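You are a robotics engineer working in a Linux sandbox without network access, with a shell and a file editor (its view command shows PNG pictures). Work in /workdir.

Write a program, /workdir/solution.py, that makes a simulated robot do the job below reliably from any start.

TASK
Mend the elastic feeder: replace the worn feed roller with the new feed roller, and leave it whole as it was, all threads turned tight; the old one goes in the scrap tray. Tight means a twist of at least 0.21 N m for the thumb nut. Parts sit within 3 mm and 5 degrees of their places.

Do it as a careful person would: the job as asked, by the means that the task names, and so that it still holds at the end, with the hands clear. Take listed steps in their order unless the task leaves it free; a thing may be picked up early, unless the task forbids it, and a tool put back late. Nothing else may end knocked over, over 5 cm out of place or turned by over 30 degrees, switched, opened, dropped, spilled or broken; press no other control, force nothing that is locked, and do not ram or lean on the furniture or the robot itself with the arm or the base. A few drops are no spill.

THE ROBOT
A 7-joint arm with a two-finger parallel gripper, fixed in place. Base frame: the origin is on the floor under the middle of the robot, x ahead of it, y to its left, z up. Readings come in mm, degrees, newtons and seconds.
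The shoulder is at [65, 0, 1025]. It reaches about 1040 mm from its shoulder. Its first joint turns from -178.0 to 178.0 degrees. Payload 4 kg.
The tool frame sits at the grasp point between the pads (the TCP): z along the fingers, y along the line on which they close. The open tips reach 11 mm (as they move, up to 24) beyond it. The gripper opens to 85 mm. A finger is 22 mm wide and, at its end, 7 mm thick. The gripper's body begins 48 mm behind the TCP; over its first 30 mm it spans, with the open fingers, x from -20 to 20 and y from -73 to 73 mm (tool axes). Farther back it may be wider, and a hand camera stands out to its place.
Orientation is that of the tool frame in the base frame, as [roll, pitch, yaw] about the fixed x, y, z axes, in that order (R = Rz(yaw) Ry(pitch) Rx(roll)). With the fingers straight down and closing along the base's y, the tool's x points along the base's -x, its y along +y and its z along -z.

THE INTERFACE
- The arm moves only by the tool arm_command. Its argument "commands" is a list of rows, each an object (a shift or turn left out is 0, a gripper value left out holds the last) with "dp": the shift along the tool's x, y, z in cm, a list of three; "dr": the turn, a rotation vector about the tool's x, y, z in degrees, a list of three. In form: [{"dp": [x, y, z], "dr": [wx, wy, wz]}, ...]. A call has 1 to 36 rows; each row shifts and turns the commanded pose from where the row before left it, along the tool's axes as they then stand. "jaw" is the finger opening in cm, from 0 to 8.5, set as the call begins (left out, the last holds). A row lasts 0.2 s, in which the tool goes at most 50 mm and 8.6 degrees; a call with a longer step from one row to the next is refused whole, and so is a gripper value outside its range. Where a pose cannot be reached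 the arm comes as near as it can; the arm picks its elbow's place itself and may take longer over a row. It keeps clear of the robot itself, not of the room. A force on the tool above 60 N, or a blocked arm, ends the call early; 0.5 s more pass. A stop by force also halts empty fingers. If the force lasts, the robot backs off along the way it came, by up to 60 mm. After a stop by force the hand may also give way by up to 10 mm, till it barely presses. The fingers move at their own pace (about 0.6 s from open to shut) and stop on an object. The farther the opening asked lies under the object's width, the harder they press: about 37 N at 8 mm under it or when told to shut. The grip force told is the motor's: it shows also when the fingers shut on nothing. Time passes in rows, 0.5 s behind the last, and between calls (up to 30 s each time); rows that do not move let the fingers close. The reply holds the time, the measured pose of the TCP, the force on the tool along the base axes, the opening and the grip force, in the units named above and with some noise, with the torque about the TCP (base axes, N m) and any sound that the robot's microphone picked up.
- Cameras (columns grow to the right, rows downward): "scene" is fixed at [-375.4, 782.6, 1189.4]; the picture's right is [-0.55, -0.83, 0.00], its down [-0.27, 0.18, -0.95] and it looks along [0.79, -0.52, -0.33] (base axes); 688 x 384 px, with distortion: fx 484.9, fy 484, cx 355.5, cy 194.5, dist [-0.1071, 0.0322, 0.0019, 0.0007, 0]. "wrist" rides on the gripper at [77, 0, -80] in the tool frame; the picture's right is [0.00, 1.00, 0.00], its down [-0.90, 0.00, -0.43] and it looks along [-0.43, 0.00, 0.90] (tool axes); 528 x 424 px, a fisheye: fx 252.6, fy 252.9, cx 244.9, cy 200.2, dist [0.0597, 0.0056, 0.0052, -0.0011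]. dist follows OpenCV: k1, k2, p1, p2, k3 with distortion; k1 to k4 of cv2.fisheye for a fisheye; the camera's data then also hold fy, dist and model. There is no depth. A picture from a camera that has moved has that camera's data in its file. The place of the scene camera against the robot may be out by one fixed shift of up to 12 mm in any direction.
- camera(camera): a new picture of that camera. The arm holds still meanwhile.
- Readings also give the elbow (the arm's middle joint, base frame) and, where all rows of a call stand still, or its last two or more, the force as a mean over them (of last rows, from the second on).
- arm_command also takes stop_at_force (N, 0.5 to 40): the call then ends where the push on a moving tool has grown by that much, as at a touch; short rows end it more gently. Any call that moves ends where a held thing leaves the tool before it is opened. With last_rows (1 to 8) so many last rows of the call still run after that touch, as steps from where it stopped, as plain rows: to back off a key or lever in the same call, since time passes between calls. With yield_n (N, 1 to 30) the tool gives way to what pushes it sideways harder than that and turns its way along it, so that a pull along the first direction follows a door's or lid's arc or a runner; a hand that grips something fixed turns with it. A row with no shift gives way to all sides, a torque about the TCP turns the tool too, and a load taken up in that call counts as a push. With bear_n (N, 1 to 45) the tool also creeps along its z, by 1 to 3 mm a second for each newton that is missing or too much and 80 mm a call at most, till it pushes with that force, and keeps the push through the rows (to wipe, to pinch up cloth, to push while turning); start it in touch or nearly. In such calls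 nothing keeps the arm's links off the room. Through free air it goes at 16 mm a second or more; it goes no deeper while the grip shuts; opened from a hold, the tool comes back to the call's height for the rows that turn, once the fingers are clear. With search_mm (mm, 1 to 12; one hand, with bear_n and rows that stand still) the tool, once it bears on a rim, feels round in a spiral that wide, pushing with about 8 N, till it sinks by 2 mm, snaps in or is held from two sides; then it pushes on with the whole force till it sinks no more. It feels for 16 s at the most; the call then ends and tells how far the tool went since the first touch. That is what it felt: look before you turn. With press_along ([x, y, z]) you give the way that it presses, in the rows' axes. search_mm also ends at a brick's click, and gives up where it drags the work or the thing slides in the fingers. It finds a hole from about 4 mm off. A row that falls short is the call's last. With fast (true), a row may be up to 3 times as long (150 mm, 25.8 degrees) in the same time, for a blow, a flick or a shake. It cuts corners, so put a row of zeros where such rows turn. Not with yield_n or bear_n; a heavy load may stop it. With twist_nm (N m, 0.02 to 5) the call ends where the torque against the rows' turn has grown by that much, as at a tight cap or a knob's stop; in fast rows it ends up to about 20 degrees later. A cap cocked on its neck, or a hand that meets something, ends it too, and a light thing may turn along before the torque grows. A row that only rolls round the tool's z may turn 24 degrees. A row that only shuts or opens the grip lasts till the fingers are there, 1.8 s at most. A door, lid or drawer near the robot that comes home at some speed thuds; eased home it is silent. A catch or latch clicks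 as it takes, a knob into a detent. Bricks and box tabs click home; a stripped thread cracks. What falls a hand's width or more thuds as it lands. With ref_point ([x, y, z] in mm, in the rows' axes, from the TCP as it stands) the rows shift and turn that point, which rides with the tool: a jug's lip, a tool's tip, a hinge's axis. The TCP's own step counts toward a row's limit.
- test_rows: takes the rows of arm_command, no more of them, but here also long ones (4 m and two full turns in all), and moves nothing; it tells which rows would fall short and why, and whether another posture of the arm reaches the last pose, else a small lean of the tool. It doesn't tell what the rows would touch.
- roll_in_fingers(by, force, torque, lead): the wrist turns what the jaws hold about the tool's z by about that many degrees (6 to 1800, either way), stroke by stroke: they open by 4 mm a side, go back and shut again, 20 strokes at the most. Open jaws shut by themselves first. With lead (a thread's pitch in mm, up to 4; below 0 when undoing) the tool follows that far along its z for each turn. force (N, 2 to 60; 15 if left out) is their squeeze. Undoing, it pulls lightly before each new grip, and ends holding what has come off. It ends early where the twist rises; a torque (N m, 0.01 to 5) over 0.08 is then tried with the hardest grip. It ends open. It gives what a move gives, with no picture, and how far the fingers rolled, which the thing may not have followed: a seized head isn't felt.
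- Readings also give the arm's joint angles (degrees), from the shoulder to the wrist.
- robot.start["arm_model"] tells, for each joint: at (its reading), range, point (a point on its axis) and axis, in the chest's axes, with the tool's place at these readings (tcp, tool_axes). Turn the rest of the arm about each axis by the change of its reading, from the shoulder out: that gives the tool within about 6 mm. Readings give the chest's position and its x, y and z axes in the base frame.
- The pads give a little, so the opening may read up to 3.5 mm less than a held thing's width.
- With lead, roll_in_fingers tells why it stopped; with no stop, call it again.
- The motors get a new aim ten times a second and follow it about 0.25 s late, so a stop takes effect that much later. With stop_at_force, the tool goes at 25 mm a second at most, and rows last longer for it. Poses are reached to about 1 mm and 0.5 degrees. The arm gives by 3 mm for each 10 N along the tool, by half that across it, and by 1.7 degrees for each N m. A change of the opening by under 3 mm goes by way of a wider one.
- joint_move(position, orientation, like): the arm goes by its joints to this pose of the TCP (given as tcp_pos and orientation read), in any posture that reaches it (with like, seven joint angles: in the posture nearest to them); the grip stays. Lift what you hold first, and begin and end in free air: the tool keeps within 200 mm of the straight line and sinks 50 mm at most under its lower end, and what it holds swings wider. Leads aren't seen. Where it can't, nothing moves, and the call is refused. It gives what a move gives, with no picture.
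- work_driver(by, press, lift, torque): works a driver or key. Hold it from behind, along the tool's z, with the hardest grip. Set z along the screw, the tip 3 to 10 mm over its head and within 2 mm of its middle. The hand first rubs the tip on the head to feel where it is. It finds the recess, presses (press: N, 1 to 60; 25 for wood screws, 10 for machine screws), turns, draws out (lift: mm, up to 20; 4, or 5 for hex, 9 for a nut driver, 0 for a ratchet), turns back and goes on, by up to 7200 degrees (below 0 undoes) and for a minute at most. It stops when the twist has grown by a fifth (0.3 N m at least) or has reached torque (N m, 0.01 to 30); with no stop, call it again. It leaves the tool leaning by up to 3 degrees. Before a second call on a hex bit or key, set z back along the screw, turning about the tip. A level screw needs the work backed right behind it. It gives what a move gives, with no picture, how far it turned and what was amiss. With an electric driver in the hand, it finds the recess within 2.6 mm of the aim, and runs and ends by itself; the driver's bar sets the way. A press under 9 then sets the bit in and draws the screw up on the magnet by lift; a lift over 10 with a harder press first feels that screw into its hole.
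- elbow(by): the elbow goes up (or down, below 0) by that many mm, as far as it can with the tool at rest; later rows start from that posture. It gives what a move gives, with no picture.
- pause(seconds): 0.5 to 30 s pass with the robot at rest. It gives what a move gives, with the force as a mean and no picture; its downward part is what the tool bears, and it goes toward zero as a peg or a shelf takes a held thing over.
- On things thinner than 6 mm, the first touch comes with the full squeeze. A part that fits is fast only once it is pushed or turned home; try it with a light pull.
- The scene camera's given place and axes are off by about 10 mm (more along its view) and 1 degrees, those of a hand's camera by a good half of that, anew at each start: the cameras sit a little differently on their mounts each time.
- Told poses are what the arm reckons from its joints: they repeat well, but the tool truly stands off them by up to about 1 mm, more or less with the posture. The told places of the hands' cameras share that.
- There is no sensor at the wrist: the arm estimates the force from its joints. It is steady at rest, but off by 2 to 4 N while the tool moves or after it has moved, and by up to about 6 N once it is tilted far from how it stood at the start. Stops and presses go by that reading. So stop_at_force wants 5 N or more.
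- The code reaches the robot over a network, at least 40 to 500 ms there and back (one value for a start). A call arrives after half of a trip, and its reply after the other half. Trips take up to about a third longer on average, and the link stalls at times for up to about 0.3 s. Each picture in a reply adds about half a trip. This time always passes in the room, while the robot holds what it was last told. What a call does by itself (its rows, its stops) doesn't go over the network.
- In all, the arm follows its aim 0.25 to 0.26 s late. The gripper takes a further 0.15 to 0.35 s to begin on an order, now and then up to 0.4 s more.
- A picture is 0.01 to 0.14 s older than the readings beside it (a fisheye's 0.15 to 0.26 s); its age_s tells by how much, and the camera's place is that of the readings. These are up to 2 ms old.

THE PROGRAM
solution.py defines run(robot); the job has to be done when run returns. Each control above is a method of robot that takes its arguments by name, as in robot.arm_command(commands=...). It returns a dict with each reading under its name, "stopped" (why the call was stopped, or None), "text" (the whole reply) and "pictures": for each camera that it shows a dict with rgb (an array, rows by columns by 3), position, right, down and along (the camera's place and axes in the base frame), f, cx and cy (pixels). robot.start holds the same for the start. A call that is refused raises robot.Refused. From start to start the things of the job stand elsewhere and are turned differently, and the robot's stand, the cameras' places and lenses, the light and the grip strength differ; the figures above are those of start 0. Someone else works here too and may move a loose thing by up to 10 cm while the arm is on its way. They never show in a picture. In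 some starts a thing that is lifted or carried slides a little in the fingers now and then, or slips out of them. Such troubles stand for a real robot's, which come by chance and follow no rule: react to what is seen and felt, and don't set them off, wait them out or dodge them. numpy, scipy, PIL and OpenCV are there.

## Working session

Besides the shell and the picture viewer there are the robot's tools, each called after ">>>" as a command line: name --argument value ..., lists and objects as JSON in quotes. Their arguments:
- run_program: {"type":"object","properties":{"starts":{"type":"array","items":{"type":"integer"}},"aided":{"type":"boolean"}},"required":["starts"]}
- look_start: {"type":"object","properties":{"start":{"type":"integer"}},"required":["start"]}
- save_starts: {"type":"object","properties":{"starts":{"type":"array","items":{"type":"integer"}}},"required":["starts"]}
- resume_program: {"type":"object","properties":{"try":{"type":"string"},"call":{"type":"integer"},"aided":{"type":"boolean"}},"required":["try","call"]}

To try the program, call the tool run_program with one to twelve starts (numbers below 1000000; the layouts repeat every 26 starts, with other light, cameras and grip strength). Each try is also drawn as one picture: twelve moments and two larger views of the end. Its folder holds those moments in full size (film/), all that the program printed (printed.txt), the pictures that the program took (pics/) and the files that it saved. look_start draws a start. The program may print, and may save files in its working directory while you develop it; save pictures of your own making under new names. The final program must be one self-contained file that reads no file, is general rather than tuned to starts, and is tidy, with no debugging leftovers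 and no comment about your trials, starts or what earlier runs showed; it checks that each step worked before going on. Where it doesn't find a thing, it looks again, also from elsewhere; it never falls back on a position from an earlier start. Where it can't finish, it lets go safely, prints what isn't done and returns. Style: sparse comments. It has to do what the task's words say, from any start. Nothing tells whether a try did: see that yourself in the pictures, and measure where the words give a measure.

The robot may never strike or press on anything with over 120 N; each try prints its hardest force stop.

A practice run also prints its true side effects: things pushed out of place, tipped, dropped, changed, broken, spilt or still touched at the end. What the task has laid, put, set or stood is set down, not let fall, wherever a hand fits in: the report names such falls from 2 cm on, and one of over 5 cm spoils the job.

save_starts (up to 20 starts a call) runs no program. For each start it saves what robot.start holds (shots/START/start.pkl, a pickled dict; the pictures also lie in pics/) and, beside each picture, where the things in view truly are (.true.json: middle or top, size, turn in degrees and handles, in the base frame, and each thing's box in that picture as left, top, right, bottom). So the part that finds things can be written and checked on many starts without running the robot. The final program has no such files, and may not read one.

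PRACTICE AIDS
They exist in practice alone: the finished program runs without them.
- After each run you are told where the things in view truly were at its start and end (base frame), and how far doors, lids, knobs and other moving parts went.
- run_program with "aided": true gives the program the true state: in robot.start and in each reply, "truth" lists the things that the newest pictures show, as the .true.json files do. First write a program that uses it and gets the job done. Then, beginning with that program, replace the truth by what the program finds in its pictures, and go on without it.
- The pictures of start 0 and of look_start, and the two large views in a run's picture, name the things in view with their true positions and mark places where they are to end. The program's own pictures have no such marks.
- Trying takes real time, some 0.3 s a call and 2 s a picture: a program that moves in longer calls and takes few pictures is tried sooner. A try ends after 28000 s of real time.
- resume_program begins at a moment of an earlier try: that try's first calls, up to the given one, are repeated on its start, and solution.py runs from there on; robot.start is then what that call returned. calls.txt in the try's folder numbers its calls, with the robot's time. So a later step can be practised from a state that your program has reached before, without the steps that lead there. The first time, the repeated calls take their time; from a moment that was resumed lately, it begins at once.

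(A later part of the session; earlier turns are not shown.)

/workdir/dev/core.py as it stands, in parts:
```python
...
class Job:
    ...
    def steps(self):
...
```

```bash
cd /workdir; cat src/g_job.py
```

```text
# ---------------------------------------------------------------- the job

CLEAR = 118.0           # over the bench: the underside of what passes over the feeder
HIGH = 325.0            # over the bench: the tool, where the way is not known to be free
LEAD, STROKE = 1.25, 344.0
NUT_FREE = 8.0          # a nut rests this far above its seat before the thread takes
NUT_TORQUE = 0.35
TRIES = 6


class Job:
    def __init__(self, robot):
        self.robot, self.arm, self.feeder = robot, Arm(robot), Feeder()
        self.tray = Part('scrap tray', TRAY, rise=None)
        self.bench = self.held = self.grasp = self.across = None
        self.pulled = np.zeros(3)

    # -- moving about

    def work_yaw(self):
        return yaw_of(self.feeder.pose) + self.across

    def carry_level(self):
        return self.bench.level + CLEAR + (self.held.kind.depth if self.held else finger_reach(0))

    def rise(self, **options):
        way = self.carry_level() - self.arm.aim[2, 3]
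        return way < 1 or self.arm.go(raised(self.arm.aim, way), **options)

    def travel(self, point, yaw, above=0.0, **options):
        """To carrying height over the point; high over everything where the way is not known to be free."""
        arm = self.arm
        self.rise()
        target, here = hand(np.r_[point[:2], self.carry_level() + above], yaw), arm.aim
        if gap(here[:3, 3], point) > 15 or abs(wrap(yaw - yaw_of(here))) > 10:
            level = max(here[2, 3], target[2, 3])
            if not self.bench.passable(arm.way(target, 40)):
                level = max(level, self.bench.level + HIGH)
            for end in (here, target):
                if level > end[2, 3] + 10:
                    arm.move(hand(np.r_[end[:2, 3], level], yaw_of(end)), rest=0)
        arm.move(target, **options)

    def obstacles(self, without=None):
        things = [extent(BASE, self.feeder.pose), (self.feeder.pose, 95, 26, 101)]
        return things + [extent(part.kind, part.place, 12 if part in (self.tray, self.feeder.new) else 0)
                         for part in (*self.feeder.parts, self.tray) if part.rise is None and part is not without]

    def hand_yaw(self, part):
        """The yaw at which the hand has room at the part, as near as can be to that at which it was put down."""
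        place = self.feeder.place_of(part)
        if part.rise is not None or (part.kind.round and len(self.feeder.shelves(place[:3, 3])) > 1):
            return self.work_yaw()
        outward = azimuth(place[:3, 3])
        yaw, turns = outward if part.hand_yaw is None else part.hand_yaw, np.arange(-180, 180, 15)
        if part.kind in (TOP_PLATE, BEARING_PLATE):
            yaw, turns = yaw + wrap(yaw_of(place) - yaw, 180), np.array([0, 180])
        in_tray = part is self.tray or self.is_scrapped(part)
        room = self.bench.room(self.obstacles(part))
        discs = [disc for disc in hand_discs(NEW_ROLLER if in_tray else part.kind, False) if disc[3] > 40 or not in_tray]
        costs = [self.bench.crowding(room, place[None, :3, 3], yaw + turn, discs)[0] + 5 * abs(turn)
                 + 1e6 * (abs(wrap(yaw + turn - outward)) > 160) for turn in turns]
        return yaw + turns[np.argmin(costs)]

    # -- looking

    def in_hand(self):
        return [(self.arm.tool @ self.grasp, self.held.kind.solids)] if self.held else []

    def see_grasp(self, view):
        """Measures how the part sits in the fingers, where it may have slid or tipped."""
        kind = self.held.kind
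        usual = view.tool @ pose(UP * kind.depth) @ DOWN
        firsts = [usual, *matches(view, [(kind, np.eye(4))], usual[:3, 3], 12,
                                  yaw_of(usual) + np.array([-5, 0, 5] if kind is GEAR else [0]), count=2)]
        firsts = [usual @ pose(apply(inv(usual), first[:3, 3]), (0, tip, 0))
                  for first in firsts for tip in ([0] if kind.round else [-5, 0, 5])]
        place, quality = best_of(refine(view, kind, usual, (6, 0.4, 6, 0.2, 5, 1), first) for first in firsts)
        if quality > 0.33:
            top = pose(UP * kind.height)
            offset = inv(usual @ top) @ place @ top
            if tilt_of(offset) < 1.5:
                offset = upright(offset[:3, 3], yaw_of(offset))
            self.grasp = inv(view.tool) @ usual @ top @ offset @ inv(top)

    def look(self):
        view = self.arm.look()
        if self.held:
            self.see_grasp(view)
        return view

    def vantages(self, point, yaw, **options):
        for above in (0, 80):
            self.travel(point, yaw, above, **options)
            yield self.look()

    def wide_views(self, point):
        return survey(self.arm, azimuth(point) + np.array([-28, 0, 28]))

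    def track(self, view):
        feeder, bodies = self.feeder, self.in_hand()
        at, quality = feeder.fit(view, feeder.pose, bodies)
        if quality < 0.55 or gap(at[:3, 3], feeder.pose[:3, 3]) > 2.5:
            yaws = yaw_of(feeder.pose) + np.arange(-48, 49, 3)
            at, quality = best_of([(at, quality), feeder.search(view, feeder.pose[:3, 3], 135, yaws, bodies)])
        if quality > 0.44:
            feeder.pose = at
        return quality > 0.44

    def watch_feeder(self, along=0.0, aside=0.0):
        """Brings the hand over a point of the feeder and measures its pose anew."""
        for _ in range(4):
            before = self.feeder.pose
            point = apply(before, np.array([along, aside, 0]))
            if any(self.track(view) for view in self.vantages(point, self.work_yaw())):
                if gap(apply(self.feeder.pose, np.array([along, aside, 0])), point) < 10:
                    return
            elif not any(self.track(view) for view in self.wide_views(point)):
                break
        raise Failed('the feeder is lost from sight')

    def may_lie(self, part, place):
        point = place[:3, 3]
        twins = [self.feeder.place_of(other) for other in self.feeder.parts if other.kind is part.kind and other is not part]
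        return (self.bench.holds(point) and all(gap(point, twin[:3, 3]) > 20 for twin in twins)
                and abs(point[2] - self.bench.level - max(self.feeder.shelves(point))) < 6)

    def recognise(self, view, part):
        """The part's pose in a view, or None: where it is expected, else on its shaft or anywhere near."""
        feeder, kind = self.feeder, part.kind
        if len(feeder.shelves(feeder.place_of(part)[:3, 3])) > 1:
            self.track(view)
        expected, bodies = feeder.place_of(part), feeder.bodies(feeder.pose, part.seat) + self.in_hand()

        def on_shaft(rises):
            return [refine(view, kind, feeder.pose @ part.seat @ pose(UP * rise), (0.7, 0.7, 3, 1, 1, 0.4), bodies=bodies)
                    for rise in rises if part.seat is not None]

        def lying(level, span, swing):
            near = upright(np.r_[expected[:2, 3], level], yaw_of(expected))
            return [s for s in sightings(view, kind, near, span, swing, bodies) if self.may_lie(part, s[0])]

        found = lying(expected[2, 3], 14, 6) if part.rise is None else on_shaft([part.rise])
        if best_of(found)[1] < 0.45:
            found += on_shaft(range(0, 48, 4))
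            for shelf in feeder.shelves() if part.seat is not None else [0]:
                found += lying(self.bench.level + shelf, 160, 90)
        place, quality = best_of(found)
        return place if quality > 0.38 else None

    def seek(self, part, views, wrong=()):
        """Where on the bench the part shows best in all these wide views, or None."""
        bodies, spread = self.feeder.bodies(self.feeder.pose) + self.in_hand(), (4, 4, 0.4, 0.3, 0.3, 4)
        places = [place for view in views
                  for place, quality in sightings(view, part.kind, pose(np.r_[view.camera[:2, 3], self.bench.level]), 500, 90, bodies, 5)
                  if quality > 0.3 and self.may_lie(part, place) and all(gap(place[:3, 3], w) > 20 for w in wrong)]
        place, quality = best_of((place, sum(refine(view, part.kind, place, spread, bodies=bodies)[1] ** 2 for view in views))
                                 for place in places)
        return place if quality > 0.25 else None

    def locate(self, part):
        """Brings the hand over the part and measures where it is."""
        options = {} if self.held else {'jaw': (min(part.kind.width, 52) + 14) / 10}
        guess, wrong = None, []
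        for _ in range(6):
            point = self.feeder.place_of(part)[:3, 3]
            seen = (self.recognise(view, part) for view in self.vantages(point, self.hand_yaw(part), **options))
            place = next((place for place in seen if place is not None), None)
            if place is None:
                wrong += [] if guess is None else [guess[:3, 3]]
                views = list(self.wide_views(point))
                if part.rise is not None and any(self.track(view) for view in views):
                    if gap(self.feeder.place_of(part)[:3, 3], point) > 5:
                        continue
                place = guess = self.seek(part, views, wrong)
            if place is None:
                break
            self.feeder.record(part, place)
            if gap(place[:3, 3], point) < 12:
                return
        raise Failed(f'the {part.name} is not to be found')

    # -- picking up and putting down

    def reach_down(self, tool):
        if not self.arm.go(tool, step=5, stop_at_force=10) and self.arm.tool[2, 3] > tool[2, 3] + 3:
            raise Mishap('something is in the way of the fingers')

    def pick(self, part):
        arm, kind, place = self.arm, part.kind, self.feeder.place_of(part)
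        on_shaft, yaw = part.rise is not None, self.hand_yaw(part)
        if on_shaft and kind is NUT:
            self.unscrew(part)
        else:
            self.travel(place[:3, 3], yaw)
            self.reach_down(hand(place[:3, 3] + UP * kind.depth, yaw))
            arm.grip(kind.width)
        self.held, self.grasp, part.rise, part.place = part, pose(UP * kind.depth) @ DOWN, None, place
        if not (self.rise(step=5, stop_at_force=14) if on_shaft else self.rise(step=15)):
            raise Mishap('it does not come off')

    def tool_for(self, point, yaw):
        """The tool's pose that stands the held part on the point, turned to yaw."""
        return hand(point, yaw) @ DOWN @ inv(self.grasp)

    def lower(self, tool):
        """Straight down till something is touched; gives the height left to the tool pose given."""
        self.arm.go(raised(self.arm.aim, tool[2, 3] - 4 - self.arm.aim[2, 3]), step=2.5, stop_at_force=5)
        return self.arm.tool[2, 3] - tool[2, 3]

    def release(self, width):
        self.held = self.arm.holding = None
        self.arm.go(raised(self.arm.aim, 0.5), wait=4, jaw=(width + 14) / 10)
        self.rise()

    def set_down(self, point, yaw):
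        """Stands the held part on the point, as last seen in the fingers; False where something is in the way."""
        arm, part = self.arm, self.held
        tool = self.tool_for(point, yaw + yaw_of(DOWN @ self.grasp))
        if tilt_of(tool) > 1 or gap(tool[:3, 3], arm.aim[:3, 3]) > 6:
            arm.move(hand(np.r_[tool[:2, 3], arm.aim[2, 3]], yaw), rest=0)
        if not arm.go(raised(tool, 10), step=5, stop_at_force=9) or self.lower(tool) > 7:
            self.rise()
            return False
        place = arm.tool @ self.grasp
        part.place, part.hand_yaw = upright(np.r_[place[:2, 3], point[2]], yaw_of(place)), yaw
        self.release(part.kind.width)
        return True

    def park(self, part):
        near, yaw = self.feeder.pose[:3, 3], self.work_yaw()
        for _ in range(3):
            things = self.obstacles(part)
            for plate in (self.feeder.top, self.feeder.bearing):
                if plate.seated:
                    kept = self.bench.spot(plate.kind, things, near, yaw)
                    things += [extent(plate.kind, kept), (kept, 14, 48, 8)]
            spot = self.bench.spot(part.kind, things, near, yaw)
            self.travel(spot[:3, 3], yaw_of(spot))
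            self.look()
            if self.set_down(spot[:3, 3], yaw_of(spot)):
                return
            self.bench.mark(extent(part.kind, spot, 15), False)
        raise Mishap('there is no free place for it')

    def is_parked(self, part):
        return part.rise is None and part.place[2, 3] < self.bench.level + 6

    def scrap(self, part):
        self.locate(self.tray)
        point, yaw = self.tray.place[:3, 3] + UP * 4, self.hand_yaw(self.tray)
        self.travel(point, yaw)
        if not self.set_down(point, yaw):
            raise Mishap('it does not go down into the tray')

    def is_scrapped(self, part):
        inner = np.array([TRAY.length, TRAY.width]) / 2 - 15
        return part.rise is None and (np.abs(apply(inv(self.tray.place), part.place[:3, 3])[:2]) < inner).all()

    def insert(self, part):
        arm, feeder, kind = self.arm, self.feeder, part.kind
        rest = NUT_FREE if kind is NUT else 0.0
        for _ in range(3):
            if kind.round:
                self.watch_feeder(part.seat[0, 3])
            else:
                self.watch_feeder(0, np.copysign(80, apply(inv(feeder.pose), arm.aim[:3, 3])[1]))
                self.travel(feeder.pose[:3, 3], self.work_yaw())
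                self.look()
            seat, yaw = feeder.pose @ part.seat, self.work_yaw() + yaw_of(DOWN @ self.grasp)
            tool = self.tool_for(seat[:3, 3] + UP * rest, yaw + (wrap(yaw_of(seat) - yaw, kind.pitch) if kind.pitch else 0))
            arm.move(raised(tool, CLEAR - 6 - part.seat[2, 3] - rest))
            left = self.lower(tool)
            for _ in range(2):
                if left > 4.5:
                    arm.feel_down()
                    left = arm.tool[2, 3] - tool[2, 3]
                    left = self.lower(tool) if left > 4.5 else left
            if left <= 4.5:
                part.rise = rest
                self.release(kind.width)
                return
            self.rise(step=5, stop_at_force=14)
        raise Mishap('it does not go on')

    # -- the nuts

    def reach_nut(self, nut, wrist):
        """Open fingers round the nut, with the last joint at this angle."""
        point = self.feeder.place_of(nut)[:3, 3]
        self.travel(point, self.work_yaw())
        self.arm.roll(self.arm.wrist - wrist)
        self.arm.move(hand(np.r_[point[:2], self.arm.aim[2, 3]], yaw_of(self.arm.aim)), rest=0)
        self.reach_down(hand(point + UP * NUT.depth, yaw_of(self.arm.aim)))

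    def unscrew(self, nut):
        """Ends holding the nut, just above its post."""
        arm, rise = self.arm, nut.rise
        self.reach_nut(nut, -STROKE / 2)
        for stroke in range(11):
            arm.roll(-STROKE, -LEAD * STROKE / 360, jaw=2.6 if stroke else 2.0)
            rise += LEAD * STROKE / 360
            nut.rise = min(rise, NUT_FREE)
            if rise > NUT_FREE:
                here = arm.aim
                arm.grip(NUT.width)
                if arm.go(raised(here, 12), step=2, stop_at_force=6):
                    return
                arm.go(here)
                arm.holding = None
            arm.roll(STROKE, jaw=3.8)
        raise Mishap('it does not come off its thread')

    def screw(self, nut):
        """Runs the nut down in long strokes and tightens it; tells whether the twist was reached."""
        arm = self.arm
        nut.rise = NUT_FREE if nut.rise > NUT_FREE - 2 else nut.rise
        self.reach_nut(nut, STROKE / 2)
        for _ in range(int(nut.rise * 360 / STROKE / LEAD)):
            arm.roll(STROKE, LEAD * STROKE / 360, jaw=2.6, twist_nm=0.35)
            stopped = arm.stopped
            arm.roll(arm.wrist - STROKE / 2, jaw=3.8)
            if stopped:
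                break
        tight = any(arm.tighten(NUT_TORQUE, LEAD) for _ in range(4))
        nut.rise = 0.0
        self.release(NUT.width)
        return tight

    # -- the feeder as a whole

    def slide_feeder(self, shift):
        arm, feeder = self.arm, self.feeder
        along, tips, width = (BESIDE_WHEEL, 52, 52) if feeder.bearing.seated else (20.5, 30, 40)
        self.watch_feeder(along)
        tool = hand(apply(feeder.pose, np.array([along, 0, tips + finger_reach(width)])), self.work_yaw())
        self.travel(tool[:3, 3], self.work_yaw(), jaw=(width + 14) / 10)
        self.reach_down(tool)
        arm.grip(width)
        arm.go(pose(shift) @ tool, step=4, rest=2, stop_at_force=30)
        moved = (arm.tool - tool)[:3, 3] * (1, 1, 0)
        feeder.pose, self.pulled = pose(moved) @ feeder.pose, self.pulled + moved
        self.release(width)
        self.watch_feeder(along)

    def bring_near(self):
        """Slides the feeder closer where a nut is too far off for the fingers to stand straight over it."""
        posts = [(self.feeder.pose @ nut.seat)[:3, 3] for nut in self.feeder.nuts]
        if max(gap(post, SHOULDER) for post in posts) > REACH:
            shifts = ground_grid((0, 0), 140, 4).reshape(-1, 3)
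            far = np.max([norm((post + shifts - SHOULDER)[:, :2], axis=1) for post in posts], 0)
            discs = [(u, v, 30, 0) for u in np.linspace(-74, 74, 5) for v in (-30, 30)]
            crowding = self.bench.crowding(self.bench.room(self.obstacles()[2:]), self.feeder.pose[:3, 3] + shifts,
                                           yaw_of(self.feeder.pose), discs)
            self.slide_feeder(shifts[np.argmin(norm(shifts, axis=1) + 0.2 * crowding + 1e6 * (far > REACH - 10))])

    # -- the steps

    def recover(self):
        """Ends with the hand empty, at carrying height."""
        arm, part = self.arm, self.held
        if part and arm.holding is None:
            part.place = upright(np.r_[arm.tool[:2, 3], self.bench.level], yaw_of(arm.tool))
        elif part and self.rise(step=5, stop_at_force=20):
            return self.park(part)
        self.release(min(max(arm.width, part.kind.width if part else 0), 66))

    def repeat(self, name, step):
        """Tries a step, which tells whether it finds the work done, till it does."""
        mishap = None
        for _ in range(TRIES):
            try:
                if mishap:
                    self.recover()
                    mishap = None
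                if step():
                    return
            except Mishap as error:
                mishap = error
                print(f'{name}: {mishap}; trying again')
        raise Failed(f'the {name} cannot be brought to its place')

    def transfer(self, part, put, done):
        def step():
            self.bring_near()
            self.locate(part)
            if done(part):
                return True
            self.pick(part)
            put(part)

        self.repeat(part.name, step)

    def fasten(self, nut):
        tight = False

        def step():
            nonlocal tight
            if tight:
                self.locate(nut)
                if nut.seated:
                    return True
                tight = False
                if nut.rise is not None:
                    self.pick(nut)
                    self.insert(nut)
            self.transfer(nut, self.insert, lambda part: part.rise is not None and part.rise < NUT_FREE + 3.5)
            tight = self.screw(nut)

        self.repeat(nut.name, step)

    def put_back(self):
        if norm(self.pulled) < 6:
            return True
        self.slide_feeder(-self.pulled)

    def prepare(self):
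        arm, feeder = self.arm, self.feeder
        arm.jaws(0)
        middle = mat_azimuth(self.robot.start['pictures']['scene'])
        wide = find_feeder(arm, feeder, middle)
        close = calibrate(arm, feeder)
        for view in wide:
            view.camera = view.tool @ arm.mount
        self.across, self.bench = along_feeder(feeder), Bench(feeder.pose[:3, 3], wide + close)
        self.bench.mark(extent(BASE, feeder.pose, 10), True)
        for part in (self.tray, feeder.new):
            for turns in ((), (-15, 15), (-55, 55)):
                wide += survey(arm, middle + np.array(turns)) if turns else []
                part.place = self.seek(part, wide)
                if part.place is not None:
                    break
            else:
                raise Failed(f'the {part.name} is not to be found')
            self.bench.mark(extent(part.kind, part.place, 10), True)

    def steps(self):
        feeder = self.feeder
        steps = [('find the feeder, the new roller and the tray', self.prepare)]
        steps += [(f'take off the {part.name}', partial(self.transfer, part, self.park, self.is_parked))
                  for part in feeder.stack]
        steps += [('put the worn roller in the tray', partial(self.transfer, feeder.worn, self.scrap, self.is_scrapped))]
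        for part in (feeder.new, *reversed(feeder.stack)):
            fit = partial(self.transfer, part, self.insert, lambda part: part.seated)
            steps += [(f'fit the {part.name}', partial(self.fasten, part) if part.kind is NUT else fit)]
        return steps + [('put the feeder back in its place', partial(self.repeat, 'feeder', self.put_back))]

    def withdraw(self):
        arm = self.arm
        if self.bench is not None and (self.held or arm.aim[2, 3] < self.carry_level() - 5):
            self.recover()
        arm.go(hand(np.r_[arm.aim[:2, 3], max(arm.aim[2, 3], SHOULDER[2] - 60)], yaw_of(arm.aim)), jaw=8.5)


def run(robot):
    job = Job(robot)
    steps = job.steps()
    try:
        while steps:
            steps[0][1]()
            steps.pop(0)
    except (Failed, Mishap, robot.Refused) as error:
        print(f'Stopped: {error}. Not done:', '; '.join(name for name, _ in steps))
    try:
        job.withdraw()
    except (Failed, Mishap, robot.Refused) as error:
        print(f'The hand could not be drawn back: {error}')
    if not steps:
        print('The feeder is mended.')
```

```bash
cd /workdir; cat dev/harness.py
```

```text
# ======== development harness
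import pickle as _pk, sys as _sys, time as _time, traceback as _tb, os as _os
_D = open('dbg.txt', 'w'); _L = open('calls.pkl', 'wb'); _T0 = _time.time()
np.set_printoptions(precision=1, suppress=True, linewidth=250)
def dbg(*a): print(*a, file=_D, flush=True)
class Spy:
    def __init__(s, robot, replay=None):
        s.robot, s.Refused, s.n, s.truth, s.old, s.t = robot, robot.Refused, 0, None, [], 0
        s.start = robot.start
        if replay:
            with open(replay[0], 'rb') as f: s.old = [_pk.load(f) for _ in range(replay[1] + 1)]
            s.start = s.old.pop(0)['reply']
        _pk.dump(dict(name='start', reply=s.start), _L)
    def __getattr__(s, name):
        def call(**kw):
            s.n += 1
            who = [f.name for f in _tb.extract_stack()[:-1] if f.name[0] not in '<_' and f.name not in ('run', 'go', 'w', 'repeat', 'step', 'transfer', 'call')][-3:]
            if s.old:
                e = s.old.pop(0); r = e['reply']
                if e['name'] != name: dbg('REPLAY MISMATCH', e['name'], name)
            else: r = getattr(s.robot, name)(**kw)
            if r.get('truth') and name == 'camera': s.truth = r['truth']
            J = globals().get('JOB')
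            st = dict(tool=J.arm.tool, mount=J.arm.mount, width=J.arm.width, feeder=J.feeder.pose, parts=[(p.rise, p.place) for p in J.feeder.parts], held=J.held and J.feeder.parts.index(J.held), grasp=J.grasp) if J and name == 'camera' else None
            _pk.dump(dict(name=name, kw=kw, reply=r, who=who, state=st), _L); _L.flush()
            if name == 'camera': dbg('%3d' % s.n, 'pic', '/'.join(who))
            else:
                o = ' '.join('%s=%s' % (k, len(v) if k == 'commands' else np.round(v, 2)) for k, v in kw.items() if k not in ('like', 'orientation', 'position', 'press_along'))
                x = {k: v for k, v in r.items() if k not in ('stopped', 'text', 'time', 'tcp_pos', 'orientation', 'wrist_force', 'ft_torque', 'gripper_width', 'grip_force', 'joint angles', 'elbow', 'chest position', 'chest axes', 'truth', 'pictures', 'mean force') and 'joints allow' not in k and 'stopped' not in k}
                dbg('%3d' % s.n, '%.0f' % r['time'], '/'.join(who), o.replace('commands', 'n').replace('stop_at_force', 'sf'), r['tcp_pos'], r['orientation'], 'F', r['wrist_force'], 'w', r['gripper_width'], 'j7 %.0f' % r['joint angles'][6], (r['stopped'] or '')[:120], x or '', 'OOR' if 'out of reach' in r['text'] else '')
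            return r
        return call
_best_of = best_of; LASTQ = [0]
def best_of(found):
    r = _best_of(found); LASTQ[0] = r[1]; return r
def _truth(name, place):
    name = name.replace('new ', '')
    l = [t for t in SPY.truth or [] if t['name'] == name and 'centre' in t]
    if not l: return ''
    t = min(l, key=lambda t: norm(np.array(t['centre']) - place[:3, 3]))
    return 'true %s err %s yaw %s/%.1f tilt %s' % (t['centre'], place[:3, 3] + place[:3, 2] * t['size'][2] / 2 - t['centre'] if t['tilt'] < 2 else '-', t['yaw'], yaw_of(place), t['tilt'])
def _wrap(owner, name, after):
    f = getattr(owner, name) if owner else globals()[name]
    def w(*a, **k):
        t = _time.time(); r = f(*a, **k); s = after(r, *a)
        if s is not None: dbg('     #', name, s, '(%.0fs)' % (_time.time() - t) if _time.time() - t > 3 else '')
        return r
    setattr(owner, name, w) if owner else globals().__setitem__(name, w)
_wrap(Job, 'recognise', lambda r, j, v, p: '%s q%.2f %s' % (p.name, LASTQ[0], 'NONE' if r is None else '%s %s' % (r[:3, 3], _truth(p.name, r))))
_wrap(Job, 'seek', lambda r, j, p, *a: '%s q%.2f %s' % (p.name, LASTQ[0], 'NONE' if r is None else '%s %s' % (r[:3, 3], _truth(p.name, r))))
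_wrap(Job, 'see_grasp', lambda r, j, v: '%s q%.2f off %s rot %s %s' % (j.held.name, LASTQ[0], j.grasp[:3, 3] - UP * j.held.kind.depth, turn_of(DOWN @ j.grasp), _truth(j.held.name, v.tool @ j.grasp)))
_wrap(Job, 'track', lambda r, j, v: '%s q%.2f %s %.1f %s' % (r, j.feeder.fit(v, j.feeder.pose, j.in_hand())[1], j.feeder.pose[:3, 3], yaw_of(j.feeder.pose), _truth('elastic feeder base', j.feeder.pose)))
_wrap(Job, 'lower', lambda r, j, t: 'left %.1f' % r)
_wrap(Job, 'hand_yaw', lambda r, j, p: None if p.rise is not None else '%s %.0f (was %s) az %.0f' % (p.name, r, p.hand_yaw, azimuth(p.place[:3, 3])))
_wrap(Bench, 'passable', lambda r, *a: None if r else 'NO')
_wrap(Bench, 'spot', lambda r, b, k, *a: '%s %.0f cost %.0f' % (r[:3, 3], yaw_of(r), -LASTQ[0]))
_wrap(None, 'fit_mount', lambda r, a, f, *x: 'q%.2f mount %s feeder %s %.1f %s' % (r, a.mount[:3, 3], f.pose[:3, 3], yaw_of(f.pose), _truth('elastic feeder base', f.pose)))
_wrap(None, 'sight_feeder', lambda r, *a: 'q%.2f %s' % (r[1], None if r[0] is None else r[0][:3, 3]))
_wrap(None, 'mat_azimuth', lambda r, *a: '%.0f' % r)
_init = Job.__init__
def _job_init(s, robot):
    global JOB
    _init(s, robot); JOB = s
Job.__init__ = _job_init
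_steps = Job.steps
def _job_steps(s):
    def logged(name, f):
        def w():
            dbg('=====', name, 'real %.0f' % (_time.time() - _T0)); f()
            if f == s.prepare: _pk.dump((s.bench.level, s.bench.grid[0, 0], s.bench.free, s.bench.outline, s.feeder.pose, s.feeder.new.place, s.tray.place), open('bench.pkl', 'wb'))
        return w
    return [(n, logged(n, f)) for n, f in EDIT(s, _steps(s))]
Job.steps = _job_steps
_print = print
def print(*a, **k):
    _print(*a, **k)
    if 'file' not in k: _print('!!!!!', *a, file=_D, flush=True)
_run = run
REPLAY = None
def EDIT(job, steps): return steps
def run(robot):
    global SPY
    SPY = Spy(robot, REPLAY)
    try: _run(SPY)
    except Exception: dbg(_tb.format_exc()); raise
```

```bash
cd /workdir; tail -5 solution.py; ls runs/012_start0; cat runs/012_start0/printed.txt; grep -n "=====" runs/012_start0/dbg.txt; awk '/===== put the feeder back/{f=1} f' runs/012_start0/dbg.txt | cut -c1-230 | head -70
```

```text
    except (Failed, Mishap, robot.Refused) as error:
        print(f'The hand could not be drawn back: {error}')
    if not steps:
        print('The feeder is mended.')
def EDIT(job, steps): return steps[:1]
calls.txt
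film
film.png
pics
printed.txt
solution.py
Stopped: the feeder cannot be brought to its place. Not done: put the feeder back in its placegrep: runs/012_start0/dbg.txt: No such file or directory
awk: fatal: cannot open file `runs/012_start0/dbg.txt' for reading: No such file or directory
```

```bash
cd /workdir; cat > dev/build.py <<'E'
import glob,sys
code=''.join(open(f).read() for f in sorted(glob.glob('/workdir/src/[a-y]_*.py')))
open('/workdir/dev/core.py','w').write(code)
open('/workdir/solution.py','w').write(code+''.join(open(f).read() for f in sys.argv[1:]))
E
wc -l runs/012_start*/calls.txt; tail -75 runs/012_start0/calls.txt | cut -c1-200
```

```text
  449 runs/012_start0/calls.txt
  451 runs/012_start1/calls.txt
  348 runs/012_start2/calls.txt
  345 runs/012_start3/calls.txt
 1593 total
375 1067.3 s arm_command
376 1069.7 s arm_command
377 1073.0 s arm_command
378 1073.2 s camera
379 1074.6 s arm_command
380 1077.1 s arm_command
381 1080.6 s arm_command
382 1082.7 s arm_command
383 1083.6 s arm_command
384 1084.9 s arm_command
385 1085.0 s camera
386 1086.7 s arm_command
387 1086.9 s camera
388 1088.7 s arm_command
389 1092.2 s arm_command
390 1093.5 s arm_command
391 1095.7 s arm_command
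392 1097.8 s arm_command
393 1098.8 s arm_command
394 1100.3 s arm_command
395 1101.6 s arm_command
396 1101.8 s camera
397 1106.5 s arm_command
398 1106.6 s camera
399 1108.0 s arm_command
400 1111.7 s arm_command
401 1113.0 s arm_command
402 1115.2 s arm_command
403 1117.7 s arm_command
404 1118.8 s arm_command
405 1120.1 s arm_command
406 1121.4 s arm_command
407 1121.6 s camera
408 1126.1 s arm_command
409 1126.3 s camera
410 1127.7 s arm_command
411 1131.2 s arm_command
412 1132.7 s arm_command
413 1134.8 s arm_command
414 1137.3 s arm_command
415 1139.1 s arm_command
416 1141.2 s arm_command
417 1141.3 s camera
418 1146.3 s arm_command
419 1146.5 s camera
420 1147.9 s arm_command
421 1151.4 s arm_command
422 1152.7 s arm_command
423 1154.5 s arm_command
424 1157.0 s arm_command
425 1158.1 s arm_command
426 1159.4 s arm_command
427 1160.7 s arm_command
428 1160.9 s camera
429 1162.3 s arm_command
430 1162.5 s camera
431 1163.9 s arm_command
432 1167.4 s arm_command
433 1168.7 s arm_command
434 1170.5 s arm_command
435 1173.0 s arm_command
436 1174.1 s arm_command
437 1175.4 s arm_command
438 1175.6 s camera
439 1177.0 s arm_command
440 1177.2 s camera
441 1178.6 s arm_command
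442 1182.1 s arm_command
443 1183.4 s arm_command
444 1185.3 s arm_command
445 1187.8 s arm_command
446 1188.9 s arm_command
447 1190.2 s arm_command
448 1190.3 s camera
449 1191.8 s arm_command
```

View /workdir/runs/012_start0/film.png

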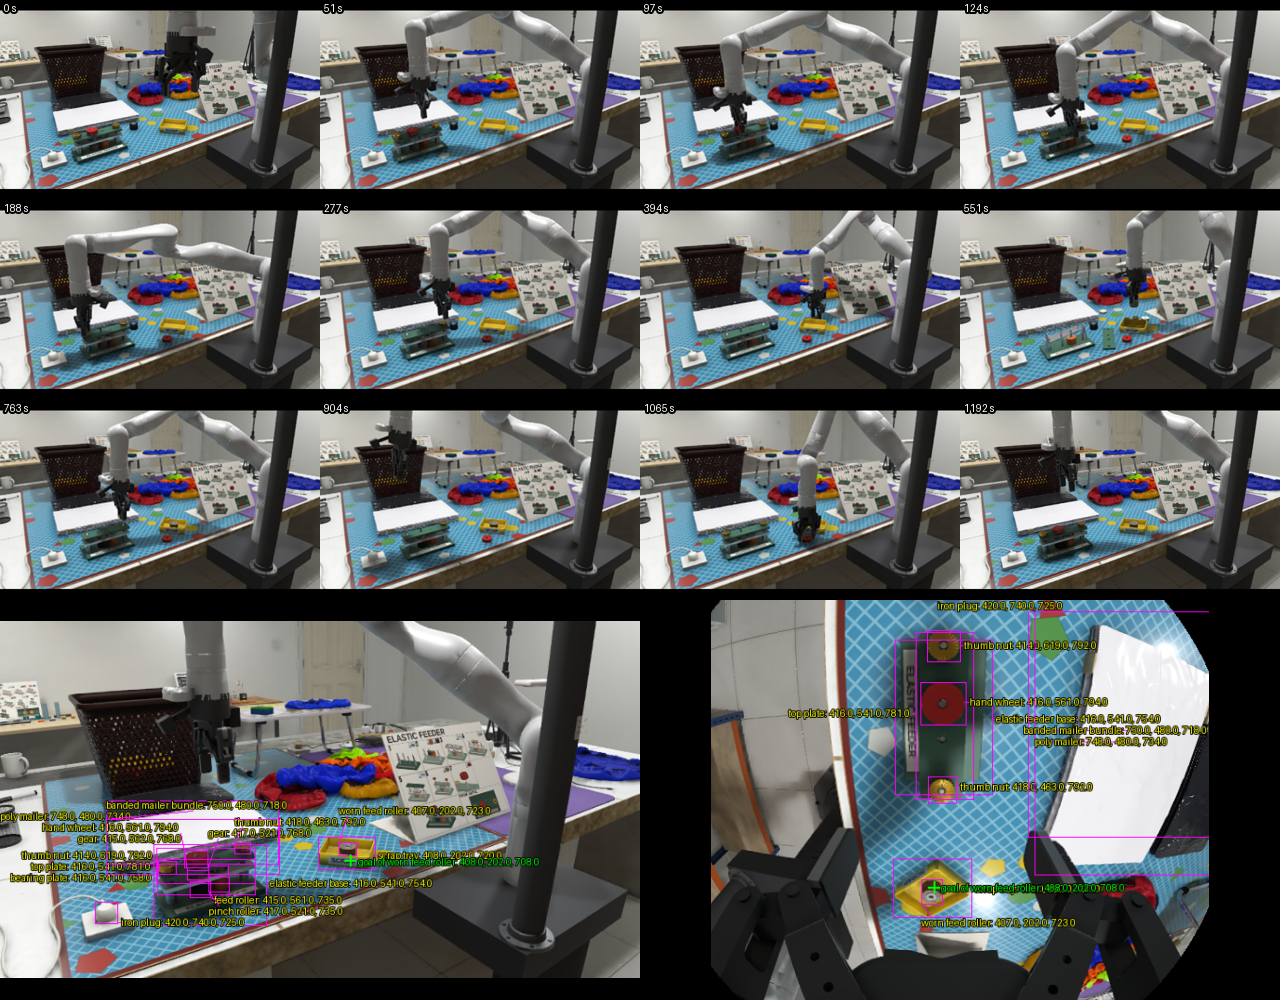

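```bash
cd /workdir; cat > dev/x_slide.py <<'E'
def EDIT(job, steps): return [steps[0], ('near', job.bring_near), steps[-1]]
E
python dev/build.py dev/harness.py dev/x_slide.py
```

```text
(no output)
```

>>> run_program --starts '[0,1,25]' --aided true

```text
start 0: the program ran to its end; ended at 189 s after 98 calls; force stops 0; side effects: none; picture: runs/013_start0/film.png
truly, at the start (base frame, mm): elastic feeder base middle [415.0, 565.0, 754.0], turned -89.0 degrees; feed roller middle [518.0, 360.0, 719.0], turned -8.0 degrees; pinch roller middle [415.0, 545.0, 735.0], turned -89.0 degrees; bearing plate middle [415.0, 565.0, 758.0], turned -89.0 degrees; gear middle [414.0, 586.0, 768.0], turned -89.0 degrees; gear middle [415.0, 545.0, 768.0], turned -81.0 degrees; top plate middle [415.0, 565.0, 781.0], turned -89.0 degrees; hand wheel middle [414.0, 586.0, 794.0], turned -89.0 degrees; thumb nut middle [413.0, 643.0, 792.0], turned -89.0 degrees; thumb nut middle [417.0, 487.0, 792.0], turned -89.0 degrees; worn feed roller middle [414.0, 586.0, 735.0], turned -89.0 degrees
truly, at the end (base frame, mm): elastic feeder base middle [415.0, 541.0, 754.0], turned -88.0 degrees; feed roller middle [518.0, 360.0, 719.0], turned -8.0 degrees; pinch roller middle [416.0, 520.0, 735.0], turned -89.0 degrees; bearing plate middle [415.0, 541.0, 758.0], turned -88.0 degrees; gear middle [415.0, 561.0, 768.0], turned -89.0 degrees; gear middle [416.0, 520.0, 768.0], turned -81.0 degrees; top plate middle [415.0, 541.0, 781.0], turned -88.0 degrees; hand wheel middle [415.0, 561.0, 794.0], turned -88.0 degrees; thumb nut middle [413.0, 619.0, 792.0], turned -88.0 degrees; thumb nut middle [417.0, 463.0, 792.0], turned -88.0 degrees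; worn feed roller middle [415.0, 561.0, 735.0], turned -88.0 degrees; scrap top [408.0, 202.0, 708.0], turned -136.0 degrees; iron plug middle [420.0, 740.0, 725.0], turned 90.0 degrees; scrap tray middle [408.0, 202.0, 720.0], turned -136.0 degrees; poly mailer middle [748.0, 480.0, 734.0], its own corners [[872.0, 274.0, 733.0], [890.0, 673.0, 735.0], [623.0, 687.0, 733.0], [605.0, 287.0, 733.0]], 100% lying open; banded mailer bundle middle [750.0, 480.0, 718.0], turned 86.0 degrees
Stopped: the feeder cannot be brought to its place. Not done: put the feeder back in its place

start 1: the program ran to its end; ended at 163 s after 100 calls; force stops 0; side effects: none; picture: runs/013_start1/film.png
truly, at the start (base frame, mm): elastic feeder base middle [486.0, -494.0, 754.0], turned 167.0 degrees; feed roller middle [78.0, -538.0, 719.0], turned -39.0 degrees; pinch roller middle [466.0, -490.0, 735.0], turned 167.0 degrees; bearing plate middle [486.0, -494.0, 758.0], turned 167.0 degrees; top plate middle [486.0, -494.0, 781.0], turned 167.0 degrees; hand wheel middle [506.0, -499.0, 794.0], turned 167.0 degrees; thumb nut middle [562.0, -512.0, 792.0], turned 167.0 degrees; thumb nut middle [410.0, -476.0, 792.0], turned 167.0 degrees; worn feed roller middle [506.0, -499.0, 735.0], turned 167.0 degrees; scrap top [282.0, -581.0, 708.0], turned 5.0 degrees
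truly, at the end (base frame, mm): elastic feeder base middle [474.0, -491.0, 754.0], turned 167.0 degrees; feed roller middle [78.0, -538.0, 719.0], turned -39.0 degrees; pinch roller middle [454.0, -486.0, 735.0], turned 167.0 degrees; bearing plate middle [474.0, -491.0, 758.0], turned 167.0 degrees; top plate middle [474.0, -491.0, 781.0], turned 167.0 degrees; hand wheel middle [494.0, -495.0, 794.0], turned 167.0 degrees; thumb nut middle [550.0, -508.0, 792.0], turned 167.0 degrees; thumb nut middle [398.0, -474.0, 792.0], turned 167.0 degrees; worn feed roller middle [494.0, -495.0, 735.0], turned 167.0 degrees; scrap top [282.0, -581.0, 708.0], turned 5.0 degrees; scrap tray middle [282.0, -581.0, 720.0], turned 5.0 degrees; iron plug middle [790.0, -520.0, 725.0], turned 0.0 degrees; poly mailer middle [530.0, -848.0, 734.0], its own corners [[323.0, -972.0, 733.0], [723.0, -991.0, 735.0], [737.0, -724.0, 733.0], [337.0, -705.0, 733.0]], 100% lying open; banded mailer bundle middle [530.0, -850.0, 718.0], turned -4.0 degrees
Stopped: the feeder cannot be brought to its place. Not done: put the feeder back in its place

start 25: the program ran to its end; ended at 192 s after 102 calls; force stops 0; side effects: none; picture: runs/013_start25/film.png
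truly, at the start (base frame, mm): elastic feeder base middle [542.0, 505.0, 754.0], turned -119.0 degrees; feed roller middle [484.0, 98.0, 719.0], turned -49.0 degrees; pinch roller middle [532.0, 488.0, 735.0], turned -119.0 degrees; bearing plate middle [542.0, 505.0, 758.0], turned -119.0 degrees; gear middle [552.0, 523.0, 768.0], turned -119.0 degrees; top plate middle [542.0, 505.0, 781.0], turned -119.0 degrees; hand wheel middle [552.0, 523.0, 794.0], turned -119.0 degrees; thumb nut middle [580.0, 573.0, 792.0], turned -119.0 degrees; thumb nut middle [504.0, 437.0, 792.0], turned -119.0 degrees; worn feed roller middle [552.0, 523.0, 735.0], turned -119.0 degrees; scrap top [580.0, 260.0, 708.0], turned 96.0 degrees; scrap tray middle [580.0, 260.0, 720.0], turned 96.0 degrees
truly, at the end (base frame, mm): elastic feeder base middle [535.0, 482.0, 754.0], turned -119.0 degrees; feed roller middle [484.0, 98.0, 719.0], turned -49.0 degrees; pinch roller middle [526.0, 464.0, 735.0], turned -119.0 degrees; bearing plate middle [536.0, 482.0, 758.0], turned -119.0 degrees; top plate middle [535.0, 482.0, 781.0], turned -119.0 degrees; hand wheel middle [545.0, 500.0, 794.0], turned -119.0 degrees; thumb nut middle [573.0, 550.0, 792.0], turned -119.0 degrees; thumb nut middle [497.0, 414.0, 792.0], turned -119.0 degrees; worn feed roller middle [545.0, 500.0, 735.0], turned -119.0 degrees; scrap top [580.0, 260.0, 708.0], turned 96.0 degrees; scrap tray middle [580.0, 260.0, 720.0], turned 96.0 degrees; iron plug middle [570.0, 740.0, 725.0], turned 90.0 degrees; poly mailer middle [898.0, 480.0, 734.0], its own corners [[1022.0, 274.0, 733.0], [1040.0, 673.0, 735.0], [773.0, 687.0, 733.0], [755.0, 287.0, 733.0]], 100% lying open
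Stopped: the feeder cannot be brought to its place. Not done: put the feeder back in its place
```

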